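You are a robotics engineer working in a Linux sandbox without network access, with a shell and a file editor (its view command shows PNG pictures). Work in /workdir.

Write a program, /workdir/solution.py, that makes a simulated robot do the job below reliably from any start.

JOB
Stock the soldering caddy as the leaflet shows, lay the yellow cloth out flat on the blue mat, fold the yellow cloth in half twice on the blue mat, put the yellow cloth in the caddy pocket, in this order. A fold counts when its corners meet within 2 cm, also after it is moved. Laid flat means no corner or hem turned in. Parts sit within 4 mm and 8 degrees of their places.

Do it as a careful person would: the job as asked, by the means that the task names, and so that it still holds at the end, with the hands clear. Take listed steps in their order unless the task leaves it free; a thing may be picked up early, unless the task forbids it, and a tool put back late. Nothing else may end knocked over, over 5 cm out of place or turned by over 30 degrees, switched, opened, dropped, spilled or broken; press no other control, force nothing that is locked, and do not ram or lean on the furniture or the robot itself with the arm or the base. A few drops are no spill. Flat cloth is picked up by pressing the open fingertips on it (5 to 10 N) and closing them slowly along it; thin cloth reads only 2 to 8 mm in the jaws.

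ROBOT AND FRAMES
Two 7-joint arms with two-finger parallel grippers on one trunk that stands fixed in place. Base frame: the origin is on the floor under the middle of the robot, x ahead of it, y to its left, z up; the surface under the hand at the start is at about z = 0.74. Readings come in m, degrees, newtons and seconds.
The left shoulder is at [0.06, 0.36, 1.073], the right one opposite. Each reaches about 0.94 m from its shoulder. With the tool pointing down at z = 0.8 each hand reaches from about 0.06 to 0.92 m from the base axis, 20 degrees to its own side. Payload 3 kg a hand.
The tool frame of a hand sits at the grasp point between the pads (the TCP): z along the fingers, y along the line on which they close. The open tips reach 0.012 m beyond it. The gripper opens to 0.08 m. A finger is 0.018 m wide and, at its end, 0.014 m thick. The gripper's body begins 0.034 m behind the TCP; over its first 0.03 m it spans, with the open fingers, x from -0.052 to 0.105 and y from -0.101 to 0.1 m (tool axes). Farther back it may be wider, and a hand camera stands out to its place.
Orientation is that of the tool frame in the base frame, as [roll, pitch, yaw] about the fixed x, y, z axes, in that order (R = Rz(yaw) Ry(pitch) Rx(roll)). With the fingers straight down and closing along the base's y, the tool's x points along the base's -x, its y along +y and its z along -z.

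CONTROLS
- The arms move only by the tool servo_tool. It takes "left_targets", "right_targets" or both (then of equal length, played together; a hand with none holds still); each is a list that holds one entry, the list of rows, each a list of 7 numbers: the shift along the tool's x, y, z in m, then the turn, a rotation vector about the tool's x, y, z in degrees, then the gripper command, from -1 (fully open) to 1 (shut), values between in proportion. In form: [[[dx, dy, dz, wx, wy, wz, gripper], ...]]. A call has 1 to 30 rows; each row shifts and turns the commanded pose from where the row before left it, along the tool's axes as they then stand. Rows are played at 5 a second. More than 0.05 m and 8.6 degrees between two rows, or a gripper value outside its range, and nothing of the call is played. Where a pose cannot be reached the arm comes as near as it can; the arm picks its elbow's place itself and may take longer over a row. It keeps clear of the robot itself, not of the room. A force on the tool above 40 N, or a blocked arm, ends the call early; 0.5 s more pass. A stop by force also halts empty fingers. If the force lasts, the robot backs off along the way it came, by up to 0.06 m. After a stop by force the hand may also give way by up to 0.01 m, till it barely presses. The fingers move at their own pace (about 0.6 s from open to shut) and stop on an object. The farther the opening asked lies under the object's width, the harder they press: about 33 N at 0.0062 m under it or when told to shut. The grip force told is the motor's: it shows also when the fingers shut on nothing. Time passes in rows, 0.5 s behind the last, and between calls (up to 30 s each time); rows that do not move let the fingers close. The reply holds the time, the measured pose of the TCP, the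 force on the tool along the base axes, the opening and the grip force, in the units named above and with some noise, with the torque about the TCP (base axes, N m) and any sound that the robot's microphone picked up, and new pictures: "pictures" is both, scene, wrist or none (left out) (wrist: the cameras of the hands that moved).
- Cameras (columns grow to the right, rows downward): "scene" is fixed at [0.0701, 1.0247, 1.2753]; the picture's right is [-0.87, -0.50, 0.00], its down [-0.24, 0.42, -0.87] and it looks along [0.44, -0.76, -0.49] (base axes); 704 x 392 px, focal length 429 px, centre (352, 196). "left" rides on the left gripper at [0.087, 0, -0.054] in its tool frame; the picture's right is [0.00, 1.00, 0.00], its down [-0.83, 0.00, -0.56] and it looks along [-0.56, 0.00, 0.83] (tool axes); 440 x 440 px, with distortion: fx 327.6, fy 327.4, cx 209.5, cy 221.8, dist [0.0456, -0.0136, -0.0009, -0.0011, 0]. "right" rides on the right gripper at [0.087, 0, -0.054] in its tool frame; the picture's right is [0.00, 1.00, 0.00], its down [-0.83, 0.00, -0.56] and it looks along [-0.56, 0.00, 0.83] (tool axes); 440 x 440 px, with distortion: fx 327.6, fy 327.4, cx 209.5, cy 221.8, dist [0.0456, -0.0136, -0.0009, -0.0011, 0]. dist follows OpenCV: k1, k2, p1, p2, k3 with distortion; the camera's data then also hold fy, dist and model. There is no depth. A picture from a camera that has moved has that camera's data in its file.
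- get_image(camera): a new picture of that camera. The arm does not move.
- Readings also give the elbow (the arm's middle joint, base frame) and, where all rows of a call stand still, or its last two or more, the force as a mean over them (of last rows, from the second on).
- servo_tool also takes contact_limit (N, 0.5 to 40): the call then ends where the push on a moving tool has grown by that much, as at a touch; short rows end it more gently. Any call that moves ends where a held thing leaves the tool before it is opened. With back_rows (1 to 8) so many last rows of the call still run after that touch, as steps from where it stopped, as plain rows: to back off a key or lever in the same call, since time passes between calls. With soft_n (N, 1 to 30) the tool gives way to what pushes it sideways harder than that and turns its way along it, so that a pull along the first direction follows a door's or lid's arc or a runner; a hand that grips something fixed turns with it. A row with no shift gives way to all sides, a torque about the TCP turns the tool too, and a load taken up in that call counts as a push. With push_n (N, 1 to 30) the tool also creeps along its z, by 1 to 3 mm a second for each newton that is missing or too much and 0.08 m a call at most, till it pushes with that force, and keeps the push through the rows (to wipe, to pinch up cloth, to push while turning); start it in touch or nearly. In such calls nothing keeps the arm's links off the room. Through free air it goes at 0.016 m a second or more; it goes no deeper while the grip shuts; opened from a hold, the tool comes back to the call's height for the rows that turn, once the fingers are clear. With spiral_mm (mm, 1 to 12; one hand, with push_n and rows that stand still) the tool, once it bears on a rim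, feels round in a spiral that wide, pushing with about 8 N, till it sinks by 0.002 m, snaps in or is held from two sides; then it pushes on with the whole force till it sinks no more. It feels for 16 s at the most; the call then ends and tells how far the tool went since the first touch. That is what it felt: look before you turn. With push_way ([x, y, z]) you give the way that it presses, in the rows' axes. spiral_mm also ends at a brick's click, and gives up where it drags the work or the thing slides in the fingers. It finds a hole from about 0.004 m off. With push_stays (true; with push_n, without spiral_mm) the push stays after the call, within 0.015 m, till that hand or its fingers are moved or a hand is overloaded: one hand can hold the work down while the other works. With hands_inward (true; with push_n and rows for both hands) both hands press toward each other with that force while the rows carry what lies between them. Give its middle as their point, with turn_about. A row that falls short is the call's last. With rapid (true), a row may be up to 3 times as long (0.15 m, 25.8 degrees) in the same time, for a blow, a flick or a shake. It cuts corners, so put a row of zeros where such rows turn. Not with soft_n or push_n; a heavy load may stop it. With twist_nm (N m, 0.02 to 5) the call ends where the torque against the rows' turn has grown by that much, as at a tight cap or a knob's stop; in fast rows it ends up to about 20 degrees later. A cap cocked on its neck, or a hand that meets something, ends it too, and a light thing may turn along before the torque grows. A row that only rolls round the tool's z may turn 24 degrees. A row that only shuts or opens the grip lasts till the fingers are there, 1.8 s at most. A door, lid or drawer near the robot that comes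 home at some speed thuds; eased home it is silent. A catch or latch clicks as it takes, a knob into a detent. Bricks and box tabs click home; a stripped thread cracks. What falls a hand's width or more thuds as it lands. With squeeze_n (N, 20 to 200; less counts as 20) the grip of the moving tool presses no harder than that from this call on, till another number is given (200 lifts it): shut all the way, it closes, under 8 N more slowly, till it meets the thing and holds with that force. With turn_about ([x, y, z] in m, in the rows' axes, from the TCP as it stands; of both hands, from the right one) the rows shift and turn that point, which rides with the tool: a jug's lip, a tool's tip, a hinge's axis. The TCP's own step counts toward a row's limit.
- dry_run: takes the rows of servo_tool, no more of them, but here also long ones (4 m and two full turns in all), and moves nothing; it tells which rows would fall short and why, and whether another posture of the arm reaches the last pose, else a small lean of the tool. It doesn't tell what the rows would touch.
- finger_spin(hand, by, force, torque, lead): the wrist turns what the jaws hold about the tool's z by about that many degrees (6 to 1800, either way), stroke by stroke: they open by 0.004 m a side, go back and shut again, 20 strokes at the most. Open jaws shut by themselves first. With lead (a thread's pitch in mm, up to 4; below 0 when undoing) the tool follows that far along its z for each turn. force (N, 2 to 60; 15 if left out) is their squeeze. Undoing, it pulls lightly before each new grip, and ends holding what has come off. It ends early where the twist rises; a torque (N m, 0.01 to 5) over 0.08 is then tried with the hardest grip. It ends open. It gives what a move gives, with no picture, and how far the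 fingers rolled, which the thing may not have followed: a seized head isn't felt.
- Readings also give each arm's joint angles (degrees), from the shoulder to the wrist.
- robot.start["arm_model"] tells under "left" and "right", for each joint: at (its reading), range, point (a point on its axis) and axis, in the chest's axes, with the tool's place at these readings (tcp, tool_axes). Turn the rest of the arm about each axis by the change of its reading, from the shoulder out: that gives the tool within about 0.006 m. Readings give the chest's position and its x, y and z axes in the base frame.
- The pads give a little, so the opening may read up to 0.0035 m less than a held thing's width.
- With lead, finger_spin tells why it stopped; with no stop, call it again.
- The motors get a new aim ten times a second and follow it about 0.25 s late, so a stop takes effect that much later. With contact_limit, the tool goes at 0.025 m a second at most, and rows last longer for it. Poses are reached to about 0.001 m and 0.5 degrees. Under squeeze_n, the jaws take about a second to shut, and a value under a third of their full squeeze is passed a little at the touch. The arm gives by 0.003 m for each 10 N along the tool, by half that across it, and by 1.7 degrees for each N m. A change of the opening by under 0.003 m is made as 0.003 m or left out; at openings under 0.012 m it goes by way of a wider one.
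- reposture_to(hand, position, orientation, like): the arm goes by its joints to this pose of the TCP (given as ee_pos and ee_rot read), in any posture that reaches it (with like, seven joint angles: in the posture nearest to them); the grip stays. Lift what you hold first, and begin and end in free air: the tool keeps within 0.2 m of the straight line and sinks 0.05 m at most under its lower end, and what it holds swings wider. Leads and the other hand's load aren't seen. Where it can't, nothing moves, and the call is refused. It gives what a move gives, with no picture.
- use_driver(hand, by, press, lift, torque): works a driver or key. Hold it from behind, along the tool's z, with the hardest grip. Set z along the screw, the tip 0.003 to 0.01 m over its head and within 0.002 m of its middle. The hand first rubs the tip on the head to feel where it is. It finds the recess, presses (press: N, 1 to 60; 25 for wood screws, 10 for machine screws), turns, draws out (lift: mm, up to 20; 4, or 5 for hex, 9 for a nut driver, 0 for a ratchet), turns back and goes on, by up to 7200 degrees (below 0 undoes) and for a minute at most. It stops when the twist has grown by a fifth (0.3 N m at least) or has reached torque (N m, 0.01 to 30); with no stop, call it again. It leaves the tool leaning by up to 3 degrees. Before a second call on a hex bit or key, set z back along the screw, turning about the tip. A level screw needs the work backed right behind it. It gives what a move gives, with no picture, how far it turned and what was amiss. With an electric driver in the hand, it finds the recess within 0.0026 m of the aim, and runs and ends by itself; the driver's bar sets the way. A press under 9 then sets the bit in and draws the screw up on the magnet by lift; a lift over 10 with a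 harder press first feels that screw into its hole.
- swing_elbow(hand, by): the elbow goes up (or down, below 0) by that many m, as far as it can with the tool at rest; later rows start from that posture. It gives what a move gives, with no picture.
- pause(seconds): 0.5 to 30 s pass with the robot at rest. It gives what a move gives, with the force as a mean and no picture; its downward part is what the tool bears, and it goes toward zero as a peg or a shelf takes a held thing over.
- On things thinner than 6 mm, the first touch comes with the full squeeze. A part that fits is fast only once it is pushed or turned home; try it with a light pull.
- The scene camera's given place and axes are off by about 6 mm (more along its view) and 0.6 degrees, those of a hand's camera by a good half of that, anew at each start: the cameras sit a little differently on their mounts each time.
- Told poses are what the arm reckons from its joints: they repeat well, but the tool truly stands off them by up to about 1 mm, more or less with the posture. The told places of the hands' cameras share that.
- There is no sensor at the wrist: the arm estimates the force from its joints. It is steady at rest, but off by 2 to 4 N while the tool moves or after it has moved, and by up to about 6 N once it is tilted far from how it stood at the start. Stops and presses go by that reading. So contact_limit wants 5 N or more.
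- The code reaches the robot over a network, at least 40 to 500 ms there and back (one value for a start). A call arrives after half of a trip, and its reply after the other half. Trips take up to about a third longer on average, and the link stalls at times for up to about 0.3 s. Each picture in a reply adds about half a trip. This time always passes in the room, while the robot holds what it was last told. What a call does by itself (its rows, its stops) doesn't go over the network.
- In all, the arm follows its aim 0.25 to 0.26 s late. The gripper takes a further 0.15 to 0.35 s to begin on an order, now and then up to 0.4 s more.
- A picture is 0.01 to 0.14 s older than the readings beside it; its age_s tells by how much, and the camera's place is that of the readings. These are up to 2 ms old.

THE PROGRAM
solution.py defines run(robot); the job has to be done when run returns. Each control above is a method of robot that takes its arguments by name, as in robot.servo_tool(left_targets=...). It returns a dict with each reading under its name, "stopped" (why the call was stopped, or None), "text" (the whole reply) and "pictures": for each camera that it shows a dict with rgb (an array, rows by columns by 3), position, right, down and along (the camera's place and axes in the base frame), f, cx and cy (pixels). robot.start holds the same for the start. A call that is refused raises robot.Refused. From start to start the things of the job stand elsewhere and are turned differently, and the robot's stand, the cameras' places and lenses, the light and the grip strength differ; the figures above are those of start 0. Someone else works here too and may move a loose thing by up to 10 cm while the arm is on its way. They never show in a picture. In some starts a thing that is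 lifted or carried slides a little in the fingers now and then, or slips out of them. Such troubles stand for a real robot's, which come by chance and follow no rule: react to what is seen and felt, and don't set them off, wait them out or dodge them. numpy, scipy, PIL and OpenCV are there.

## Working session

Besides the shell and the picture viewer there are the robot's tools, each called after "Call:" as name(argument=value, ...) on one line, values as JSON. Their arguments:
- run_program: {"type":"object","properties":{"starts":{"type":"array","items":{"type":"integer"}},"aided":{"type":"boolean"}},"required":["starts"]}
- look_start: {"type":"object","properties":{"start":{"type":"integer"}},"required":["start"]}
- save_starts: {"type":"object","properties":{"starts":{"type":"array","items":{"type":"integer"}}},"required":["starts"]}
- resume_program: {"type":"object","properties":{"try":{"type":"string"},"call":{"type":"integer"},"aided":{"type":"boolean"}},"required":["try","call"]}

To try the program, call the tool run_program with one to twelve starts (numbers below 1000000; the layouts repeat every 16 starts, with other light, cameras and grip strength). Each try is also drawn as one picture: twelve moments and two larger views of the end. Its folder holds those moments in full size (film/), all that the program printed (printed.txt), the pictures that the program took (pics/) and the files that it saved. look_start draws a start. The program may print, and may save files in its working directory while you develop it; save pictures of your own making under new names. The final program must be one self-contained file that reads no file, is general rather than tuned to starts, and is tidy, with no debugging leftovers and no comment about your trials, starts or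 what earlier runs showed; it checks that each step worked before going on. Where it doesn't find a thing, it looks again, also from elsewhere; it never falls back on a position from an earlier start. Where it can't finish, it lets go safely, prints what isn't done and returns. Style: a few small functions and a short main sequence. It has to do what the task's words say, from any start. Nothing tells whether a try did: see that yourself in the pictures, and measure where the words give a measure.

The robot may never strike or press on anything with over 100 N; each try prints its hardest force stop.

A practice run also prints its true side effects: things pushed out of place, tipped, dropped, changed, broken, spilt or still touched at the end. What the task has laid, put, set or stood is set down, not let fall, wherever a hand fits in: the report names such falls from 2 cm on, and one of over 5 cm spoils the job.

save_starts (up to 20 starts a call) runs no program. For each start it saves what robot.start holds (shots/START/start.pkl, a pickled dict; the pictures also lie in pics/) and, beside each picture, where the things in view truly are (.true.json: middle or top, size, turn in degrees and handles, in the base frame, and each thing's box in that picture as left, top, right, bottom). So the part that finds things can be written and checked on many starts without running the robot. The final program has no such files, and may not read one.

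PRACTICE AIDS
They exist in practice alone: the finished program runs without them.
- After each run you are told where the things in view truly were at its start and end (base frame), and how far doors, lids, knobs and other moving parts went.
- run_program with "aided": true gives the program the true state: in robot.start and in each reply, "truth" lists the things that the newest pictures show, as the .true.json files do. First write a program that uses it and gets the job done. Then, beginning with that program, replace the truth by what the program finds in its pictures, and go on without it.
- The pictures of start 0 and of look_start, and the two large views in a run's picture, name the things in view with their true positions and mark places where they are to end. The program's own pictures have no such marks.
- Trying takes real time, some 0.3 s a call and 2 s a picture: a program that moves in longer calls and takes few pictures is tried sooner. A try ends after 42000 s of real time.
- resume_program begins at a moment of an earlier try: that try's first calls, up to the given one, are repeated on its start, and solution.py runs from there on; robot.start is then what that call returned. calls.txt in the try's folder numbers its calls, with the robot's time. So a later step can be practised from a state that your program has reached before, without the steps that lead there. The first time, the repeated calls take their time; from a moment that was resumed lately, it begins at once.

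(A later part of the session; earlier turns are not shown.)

```bash
cd /workdir; ls; wc -l src/*.py exp/*.py; cat b.sh
```

```text
__pycache__
b.sh
build.sh
exp
fake.py
lg.sh
lr.sh
m.py
mp.py
off.py
pics
pk.py
runs
seq.py
shots
solution.py
src
start0
t_box.py
t_caddy0.py
t_cal.py
t_cls.py
t_col.py
t_corner.py
t_dbg.py
t_dry.py
t_dry2.py
t_ear.py
t_find.py
t_flaw.py
t_fold.py
t_hov.py
t_once.py
t_pin.py
t_place.py
t_plan.py
t_plan2.py
t_plan3.py
t_pocket.py
t_prof.py
t_rel.py
t_res.py
t_shear.py
t_shear2.py
t_smoke.py
t_train.py
t_train2.py
t_why.py
t_zoom.py
top.py
v
   295 src/a_core.py
   116 src/b_view.py
    52 src/b_view_old.py
    31 src/c_bench.py
    31 src/c_bench_old.py
    99 src/c_parts.py
    96 src/core0.py
    83 src/d_bench.py
   148 src/d_find.py
   351 src/d_stock.py
   285 src/e_cloth.py
    93 src/e_shape.py
    77 src/e_shape_028.py
   368 src/f_cloth.py
   256 src/f_cloth_021.py
   317 src/f_cloth_024.py
   356 src/f_cloth_028.py
    34 src/view0.py
    26 exp/dbg.py
    20 exp/e1.py
    17 exp/e10.py
    33 exp/e11.py
    25 exp/e12.py
    17 exp/e13.py
    35 exp/e14.py
    20 exp/e15.py
    21 exp/e16.py
    32 exp/e17.py
    21 exp/e18.py
    19 exp/e19.py
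    32 exp/e2.py
     8 exp/e20.py
    43 exp/e21.py
    36 exp/e22.py
    23 exp/e3.py
    72 exp/e4.py
    22 exp/e5.py
    83 exp/e6.py
     9 exp/e7.py
    28 exp/e8.py
    41 exp/e9.py
    32 exp/r1.py
    39 exp/r2.py
    54 exp/r3.py
    26 exp/r4.py
    25 exp/r5.py
    27 exp/r6.py
    15 exp/res.py
  3989 total
#!/bin/bash
./build.sh src/a_core.py src/b_view.py exp/dbg.py src/c_parts.py src/d_find.py src/d_bench.py src/d_stock.py src/e_shape.py src/f_cloth.py "$@"
```

```bash
cd /workdir; cat src/f_cloth.py
```

```text
# ---------------------------------------------------------------- the cloth: taking it and laying it

BITE, GAP, INSET = 0.045, 0.008, 0.042
THICK, LEAD = 0.002, 0.009


class Pinch:
    """A grip on the cloth's edge: one finger on the mat outside it, the other on the cloth."""

    wide, calm = BITE + GAP, -0.2

    def __init__(self, hand, point, normal, to_partner, layers=1):
        self.hand, self.point, self.normal, self.layers = hand, point, normal, layers
        inward = across(normal) * np.sign(across(normal) @ to_partner)
        self.yaw = heading(inward)
        self.upright = leaned(tool(self.yaw), inward, np.interp(norm(to_partner), [0.13, 0.22], [14 if hand == "left" else 22, 0]))
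        self.R = leaned(self.upright, -normal, 0.4 + 1.6 * layers)
        self.start, self.end = point - normal * (BITE - GAP) / 2, point - normal * (BITE - 0.006)

    def pose(self, xy, height, turned=0.0):
        """The pose that has the shut fingertips at a height over the mat."""
        p, R = in_reach(self.hand, above(xy, height + 0.012), turn(UP, turned) @ self.upright)
        return above(xy, height + tip_depth(R, 0.002)), R

    def pressing(self, height):
        return in_reach(self.hand, above(self.start, height + THICK * self.layers + tip_depth(self.R, self.wide)), self.R)

    def margin(self, terrain):
        """The least room that the reach, the mat's edge and the things on the bench leave to this grip."""
        p = above(self.start, 0.004 + tip_depth(self.R, self.wide))
        wrist = abs(nearest(self.yaw - easy_yaw(self.hand, p), 0))
        reach = min(reach_left(self.hand, above(xy, 0.014), self.R) for xy in (self.start, self.end))
        on_mat = (self.point + self.normal * (GAP + 0.014) - terrain.bench.corner)[0] + 0.008
        return min(reach + 0.01, on_mat, (150 - wrist) / 1000, self.stretch() - self.calm, terrain.room_for_hand((p, self.R), self.wide))

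    def stretch(self):
        """How far the arm is out beyond the folded postures in which a pressing hand chatters."""
        return norm(self.end - 0.21 * self.R[:2, 2] - SHOULDER[self.hand][:2]) - 0.47


class Ridge(Pinch):
    """A grip with both fingers on the cloth, which rises between them along the line to the other hand."""

    calm = 0.02

    def __init__(self, hand, point, to_partner, layers, leans):
        super().__init__(hand, point, across(unit(to_partner)), to_partner, layers)
        self.start = self.end = point
        for lean in leans:
            self.R = self.upright = leaned(tool(self.yaw), to_partner, lean)
            if self.stretch() > 0.06:
                break


def edge_grips(left, right, outward):
    """Both hands' grips on the edge between two corners."""
    along = unit(left - right)
    left, right = left - along * INSET, right + along * INSET
    return [Pinch("left", left, outward, right - left), Pinch("right", right, outward, left - right)]


def sheet_grips(middle, u, wide):
    """Both ends of the open cloth's middle line; the half ahead is left a little longer."""
    left, right = (middle - u * LEAD / 2 + across(u) * side * (wide / 2 - 0.018) for side in (1, -1))
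    return [Ridge("left", left, right - left, 1, [0]), Ridge("right", right, left - right, 1, [0, 8, 15, 22])]


def strip_grips(hem, spine):
    """Both ends of the strip's middle line; the left fingers bear on the hem of the lower layer."""
    way = unit(spine - hem)
    left, right = hem + way * 0.008, spine - way * 0.01
    return [Ridge("left", left, right - left, 1, [18]), Ridge("right", right, left - right, 2, [22])]


def elbow_room(grips):
    return min(arms_apart(*((above(xy, 0.014), g.R) for g, xy in zip(grips, places)))
               for places in ([g.start for g in grips], [g.end for g in grips]))


def come_over(rig, grips):
    """Brings the open hands just over their grips, the left one from its own side."""
    if all(g.hand == "left" for g in grips):
        rig.travel("right", *RIGHT_REST)
    for g in grips[::-1]:
        p, R = g.pressing(0.12)
        aside = [0, 0.12, 0.03] if g.hand == "left" and len(grips) > 1 else 0
        if not rig.go({g.hand: [in_reach(g.hand, p + aside, g.R) + (g.wide,)]}):
            return False
    return rig.go({g.hand: [g.pressing(height) for height in (0.08, 0.035, 0.02, 0.012, 0.008)] for g in grips})


def pinch_up(rig, grips):
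    """Presses the open fingers on the cloth and shuts them slowly; lets go again unless all hands hold it."""
    hands, least = [g.hand for g in grips], 0.01 + THICK * grips[-1].layers
    if come_over(rig, grips):
        for attempt in range(3):
            wide = min(grips[0].wide, max(rig.width(hand) for hand in hands))
            openings = np.r_[[wide] * 6, np.arange(wide - 0.0045, least + 0.001, -0.0045), [least] * 2]
            shifts = (wide - np.r_[wide, wide, openings[:-2]]) / 2
            stop = rig.play({g.hand: [(rig.pose(g.hand)[0] + np.r_[unit(g.end - g.start), 0] * s, rig.pose(g.hand)[1], opening)
                                      for s, opening in zip(shifts, openings)] for g in grips}, push_n=7, squeeze_n=200)
            if not stop or max(rig.width(hand) for hand in hands) < 0.02:
                break
        rig.play({hand: [(*raised(rig.pose(hand), 0.001), 0)] * 4 for hand in hands}, pictures=PICS)
        say(rig, "pinched %s %d stretch %s" % (type(grips[0]).__name__, grips[-1].layers, np.round([g.stretch() for g in grips], 2)), hands)  #DEV
        if all(rig.width(hand) > 0.0009 for hand in hands):
            return True
    log("  PINCH FAILED")  #DEV
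    rig.play({hand: [(*raised(rig.pose(hand), up), 0.03) for up in (0.003, 0.004, 0.005, 0.02, 0.05)] for hand in hands})
    return False


class Carry:
    """The hands that hold the cloth; they move as one, given by their middle and the heading along the held edge."""

    def __init__(self, rig, grips):
        self.rig, self.grips, self.hands = rig, grips, [g.hand for g in grips]
        places = [rig.pose(g.hand)[0][:2] if rig else g.end for g in grips]
        self.start, self.half = np.mean(places, 0), norm(places[0] - places[-1]) / 2
        self.line = nearest(heading(places[0] - places[-1] if self.half else across(grips[0].normal)), 80)

    def poses(self, middle, height, line):
        return [g.pose(middle + toward(line) * self.half * side, height, line - self.line) for g, side in zip(self.grips, (1, -1))]

    def move(self, stages, speed, **options):
        return self.rig.move(dict(zip(self.hands, zip(*(self.poses(*stage) for stage in stages)))), speed, **options)

    def lift(self, over, to, height, line):
        """Peels the cloth off the mat and takes it, hanging, to a place."""
        over = (self.start + over) / 2
        stages = [(self.start, 0.04, self.line), (over, height * 0.7, self.line)]
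        stages += [(over + (to - over) * s, height + 0.02, self.line + (line - self.line) * s) for s in (0.2, 0.4, 0.6, 0.8, 1)]
        self.move(stages + [(to, height, line)] * 3, 0.18, pictures=PICS)

    def tighten(self, middle, height, line):
        """Parts the hands till the cloth between them is taut."""
        track, before = [], self.half
        for self.half in np.arange(before, min(before + 0.07, 0.175) + 0.003, 0.0025):
            track.append([pose + (0,) for pose in self.poses(middle, height, line)])
        self.rig.play(dict(zip(HANDS, zip(*track))), contact_limit=6)
        self.half = norm(self.rig.pose("left")[0] - self.rig.pose("right")[0]) / 2 - 0.003
        say(self.rig, "tightened %.3f to %.3f" % (2 * before, 2 * self.half))  #DEV

    def lay(self, hem, way, length, laid, line, floor=0.0, drag=0.05):
        """Lays so much of the hanging length along a way, the trailing hem ending at a place."""
        top = floor + length
        stages = [(hem - way * drag, top + 0.012), (hem - way * (drag - 0.04), top - 0.008), (hem + way * (laid + 0.025), top - laid - 0.01)]
        self.move([stage + (line,) for stage in stages], 0.12, pictures=PICS)

    def is_flipped(self, way, line):
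        """Whether cloth that is laid along a way comes to lie the other side up."""
        return toward(heading(self.grips[0].normal) + line - self.line) @ way < 0

    def let_go(self, way, flipped, wide=BITE + GAP):
        """Opens the fingers so that the cloth between them unrolls along the way; a hem that is turned over is wiped open."""
        if flipped:
            steps = [(0, 0, 0.03), (0, 0, 0.03)] + [(s, 0, 0.03) for s in np.arange(0.014, wide + 0.022, 0.012)]
        else:
            opening = np.linspace(0.02, wide, 5)
            steps = [(s / 2, 0, w) for s, w in zip(np.r_[0, 0, opening], np.r_[opening, wide, wide])]
        steps += [(steps[-1][0], up, steps[-1][2]) for up in (0.02, 0.05)]
        tracks = {hand: [] for hand in self.hands}
        for hand, (s, up, opening) in itertools.product(self.hands, steps):
            p, R = self.rig.pose(hand)
            q, S = in_reach(hand, p + np.r_[way * s, up], R)
            tracks[hand].append((q + UP * (tip_depth(S, opening) - tip_depth(R, 0.002)), S, opening))
        self.rig.play(tracks, pictures=PICS)


# ---------------------------------------------------------------- the cloth: where to lay it

def room_on_mat(terrain, corners):
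    x, y = (corners - terrain.bench.corner).T
    return min(x.min() - 0.005, y.min() + 0.405, terrain.room(np.c_[corners, [MAT + 0.003] * 4]).min() - 0.012)


def carry_margins(terrain, grips, line, stages):
    """The room for both hands at these stages (middle, height, how far they may lean to reach) of laying the cloth."""
    carry = Carry(None, grips)
    for middle, height, lean in stages:
        for g, side in zip(grips, (1, -1)):
            yield lean + reach_left(g.hand, above(middle + toward(line) * carry.half * side, height), turn(UP, line - carry.line) @ g.upright)
        poses = carry.poses(middle, height, line)
        yield 2 * (arms_apart(*poses) - 0.04)
        yield from (terrain.room_for_hand(pose, 0.03) + 0.01 for pose in poses)


def grip_margins(terrain, grips):
    yield from (g.stretch() - g.calm for g in grips)
    yield 2 * (elbow_room(grips) - 0.04)
    yield from (g.margin(terrain) for g in grips)


def flat_margins(terrain, middle, u):
    """The room for laying the open cloth, for taking its far edge and for taking its middle line."""
    corners = corners_of(middle, u, SIDE, SIDE)
    yield room_on_mat(terrain, corners)
    yield from grip_margins(terrain, sheet_grips(middle, u, SIDE))
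    grips = edge_grips(corners[1], corners[2], u)
    yield from grip_margins(terrain, grips)
    yield from carry_margins(terrain, grips, heading(u) + 90, [(middle - u * 0.11, 0.01, 0.06), (middle + u * 0.17, 0.27, 0.12)])


def strip_margins(terrain, middle, u):
    """The room for the first fold, which leaves a strip along u with its spine on the right, and for the second."""
    hem, spine = (middle + across(u) * side * SIDE / 4 for side in (1, -1))
    yield room_on_mat(terrain, corners_of(middle, u, SIDE, SIDE / 2))
    grips = strip_grips(hem, spine)
    yield from grip_margins(terrain, grips)
    yield from carry_margins(terrain, grips, heading(u) + 90, [(middle - u * 0.05, 0.15, 0.06), (middle + u * 0.14, 0.012, 0.03)])
    yield from carry_margins(terrain, sheet_grips(middle, u, SIDE), heading(u), [(hem, 0.13, 0.05), (spine, 0.01, 0.04)])
    yield stack_grip(middle + u * SIDE / 2, u).margin(terrain)


def stack_grip(spine, u):
    return Pinch("right", spine, u, across(u), 4)


def best_place(terrain, headings, margins):
    """The middle and the direction that leave the most room."""
    best, most = None, -1.0
    for step in (0.02, 0.005):
        centre, angles = (best[0], heading(best[1]) + np.array([-3, 0, 3])) if best else (terrain.bench.corner + [0.21, -0.18], headings)
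        for x, y, angle in itertools.product(*[range(-2, 3) if best else sorted(range(-4, 5), key=abs)] * 2, angles):
            place, least = (centre + step * np.array([x, y]), toward(angle)), 1.0
            for margin in margins(terrain, *place):
                least = min(least, margin)
                if least <= most:
                    break
            else:
                best, most = place, least
    log("  place", best[0] - terrain.bench.corner, heading(best[1]), np.round(list(margins(terrain, *best)), 3))  #DEV
    return best


# ---------------------------------------------------------------- the cloth: laying it flat

def sweep(rig, terrain, shape, tried):
    """Lifts the cloth with one hand, beside a tip so that no corner is creased, and draws it out till a corner trails."""
    grips, corner, steps = [], terrain.bench.corner, int(INSET / STEP)
    for i, s, hand, side in itertools.product(shape.tips or [0], (1, -1), HANDS, (1, -1)):
        j = i + s * steps
        grip = Pinch(hand, shape[j], shape.line(j - 10, j + 10)[1], across(shape.line(j - 10, j + 10)[1]) * side)
        worth = shape.corner(i)[1] + 8 * norm(shape[j] - shape.middle) - sum(norm(shape[j] - p) < 0.06 for p in tried)
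        worth += 0.2 * (hand == "right") - abs(nearest(grip.yaw - easy_yaw(hand, above(shape[j], 0)), 0)) / 1000
        worth -= 20 * shape.waviness(j - 12, j + 12)
        grips.append((worth + 30 * min(grip.margin(terrain), 0) - 2 * (grip.margin(terrain) < 0) + 4 * min(grip.stretch(), 0), grip))
    grip = max(grips, key=lambda pair: pair[0])[1]
    hand, row = grip.hand, min(0.29, 0.58 - corner[0])
    end, way = (corner + [row, -0.37], toward(-87)) if hand == "right" else (corner + [row - 0.14, -0.07], toward(125))
    log("  sweep", hand, grip.point)  #DEV
    if not pinch_up(rig, [grip]):
        return tried + [grip.point]
    R = tool(nearest(grip.yaw + heading(way) - heading(grip.normal), easy_yaw(hand, above(end, 0)), 180))
    back = max(s for s in np.arange(0.1, 0.34, 0.02) if s < 0.11 or reach_left(hand, above(end - way * s, 0.36)) > -0.1)
    rig.go({hand: [(above(grip.end, 0.06), None), in_reach(hand, above(shape.middle, 0.3), grip.R), in_reach(hand, above(end - way * back, 0.38), R)]})
    rig.move({hand: [in_reach(hand, above(end - way * back * s, z), R) for s, z in ((0.85, 0.31), (0.55, 0.19), (0.1, 0.045), (0, 0.03))]})
    Carry(rig, [grip]).let_go(way, R[:2, 1] @ way * (grip.upright[:2, 1] @ grip.normal) < 0, 0.03)
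    return [end + way * BITE / 2]


def spread_choices(shape):
    """Pairs of places on the outline to lift the cloth by, each with its worth; the first is beside a corner."""
    looks, steps = {i: shape.corner(i)[1] for i in shape.tips}, int(INSET / STEP)
    for i, s in itertools.product(shape.tips, (-1, 1)):
        first = shape.line(i + s * (steps - 9), i + s * (steps + 9))
        for k in range(80, 200):
            j = i + k * s
            length, other = norm(shape[j] - shape[i]), looks.get(j % len(shape.ring))
            if other is not None and -0.06 < length - SIDE < 0.02:
                worth = looks[i] + other + (0.2 + looks[i] * other) * np.exp(-((length - SIDE + 0.005) / 0.02) ** 2)
                yield worth - 8 * shape.waviness(i, j), first, shape.line(j - s * (steps + 9), j - s * (steps - 9))
            elif k % 4 == 0 and 0.17 < length < 0.28 and shape.waviness(j - 18, j + 18) < 0.011:
                worth = 1.5 * looks[i] - 2 * abs(length - 0.23) - 10 * shape.waviness(j - 18, j + 18)
                yield worth - 5 * shape.waviness(i, j), first, shape.line(j - 9, j + 9)


def plan_spread(terrain, shape, tried):
    """The best two grips that the hands can take, and the hand that has the corner."""
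    plans = []
    for (worth, *places), hands in itertools.product(spread_choices(shape), (HANDS, HANDS[::-1])):
        apart = places[0][0] - places[1][0]
        grips = sorted((Pinch(h, *place, apart * s) for h, place, s in zip(hands, places, (-1, 1))), key=lambda g: g.hand)
        line = nearest(heading(grips[0].end - grips[1].end), 80)
        if -5 < line < 175:
            worth -= abs(line - 90) / 400 + sum(0.25 * (norm(g.point - p) < 0.05) for g in grips for p in tried)
            plans.append((worth + 2 * sum(min(g.stretch(), 0) for g in grips), grips, hands[0]))
    for worth, grips, lead in sorted(plans, key=lambda plan: -plan[0]):
        if worth > -0.3 and min(g.margin(terrain) for g in grips) > 0 and elbow_room(grips) > 0.055:
            log("  plan", worth, lead, np.array([g.point for g in grips]), elbow_room(grips))  #DEV
            return grips, lead


def spread(rig, shape, place, tried, grips, lead):
    """Lifts the cloth with both hands till it hangs free, and lays it down, from far to near as a rule."""
    if not pinch_up(rig, grips):
        return tried + [g.point for g in grips] * 2
    carry, (middle, u) = Carry(rig, grips), place
    line, length = heading(u) + 90, SIDE - BITE
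    way = u if SAME and shape.area > 0.75 * SIDE ** 2 and carry.is_flipped(-u, line) else -u
    carry.lift(shape.middle, middle - way * 0.1, length + 0.04, line)
    if carry.half < SIDE / 2 - INSET - 0.005:
        carry.tighten(middle - way * 0.1, length + 0.04, line)
    rest = max(SIDE / 2 - INSET - carry.half - 0.005, 0)
    end = middle + way * (length - SIDE / 2) + toward(line) * (rest if lead == "left" else -rest)
    length += min(rest, 0.025)
    carry.lay(end - way * length, way, length, length - 0.045, line)
    carry.move([(end, 0.005, line)], 0.1)
    log("  laid flipped", carry.is_flipped(way, line), "way", way)  #DEV
    carry.let_go(way, carry.is_flipped(way, line))
    return [rig.pose(hand)[0][:2] for hand in HANDS]


def lay_flat(rig, terrain):
    """Works the cloth open step by step; gives the grips on its middle line once it lies flat."""
    tried, place, allowed = [], best_place(terrain, range(0, 31, 5), flat_margins), 0.012
    for attempt in range(TRIES):
        shape = look_at_cloth(rig, terrain.bench)
        if shape.flaw() < allowed + 0.006:
            shape = look_at_cloth(rig, terrain.bench, shape.middle)
            middle, u, size = shape.frame(place[1])
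            grips = sheet_grips(middle, u, size[1])
            log("  ridge margins", middle - terrain.bench.corner, heading(u), np.round(list(grip_margins(terrain, grips)), 3))  #DEV
            if shape.flaw() < allowed and min(grip_margins(terrain, grips)) > -0.005:
                return grips
            allowed += 0.004
        plan = shape.area > 0.3 * SIDE ** 2 and plan_spread(terrain, shape, tried)
        tried = spread(rig, shape, place, tried, *plan) if plan else sweep(rig, terrain, shape, tried)
    raise Unfinished("the cloth could not be laid flat")


# ---------------------------------------------------------------- the cloth: folding it

def drape(rig, grips, hem, way):
    """Lifts the cloth by a ridge till its halves hang together, and lays them down along a way."""
    carry, length, line = Carry(rig, grips), (SIDE - grips[0].wide) / 2, nearest(heading(way) + 90, 80, 180)
    carry.lift(carry.start, hem - way * 0.06, length + 0.01, line)
    gaps("hanging")  #DEV
    carry.lay(hem - way * 0.01, way, length, length - 0.04, line, 0, 0.04)
    carry.move([(hem + way * (length + 0.002), 0.004 * grips[-1].layers + 0.004, line)], 0.08, pictures=PICS)
    gaps("down")  #DEV
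    carry.let_go(way, False, 0.045)


def nudge(rig, terrain, place, shift, layers):
    """Presses the left fingertips on the top layer and slides it."""
    poses = [in_reach("left", above(place, 0.02), tool(yaw)) for yaw in easy_yaw("left", above(place, 0)) + np.array([0, -45, 45, -90, 90])]
    R = max(poses, key=lambda pose: min(terrain.room_for_hand(pose, 0), 0.02 + abs(shift).max()))[1]
    p, count = above(place, THICK * layers + tip_depth(R, 0)), int(norm(shift) / 0.004) + 1
    rig.travel("right", *RIGHT_REST)
    if rig.go({"left": [(p + UP * up, R, 0) for up in (0.14, 0.04, 0.015, 0.008, 0.004)]}):
        p = rig.pose("left")[0]
        rig.play({"left": [(p + np.r_[shift, 0] * s, R, 0) for s in np.clip(np.arange(-4, count + 3) / count, 0, 1)]}, push_n=5)
        say(rig, "nudged %s by %s" % (place.round(3), shift.round(3)), ["left"])  #DEV
    rig.move({"left": [raised(rig.pose("left"), up) for up in (0.004, 0.012, 0.06)]})


def into_pocket(rig, terrain, shape, grip):
    """Lifts the folded cloth by its spine and lays it into the pocket from near to far."""
    carry, way = Carry(rig, [grip]), toward(0)
    length, floor = SIDE / 2 - BITE, HOLE_FLOOR - MAT
    hem = terrain.bench.pocket - way * (SIDE / 4 + 0.005) - [0, 0.008]
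    carry.lift(shape.middle, hem - way * 0.01, length + 0.06, 90)
    gaps("carried")  #DEV
    carry.lay(hem + way * 0.015, way, length, length - 0.05, 90, floor, 0.025)
    carry.move([(hem + way * length, floor + 0.012, 90)], 0.08, pictures=PICS)
    log("  pocket room", terrain.room_for_hand(rig.pose(grip.hand), 0.03))  #DEV
    carry.let_go(way, False, 0.04)
```

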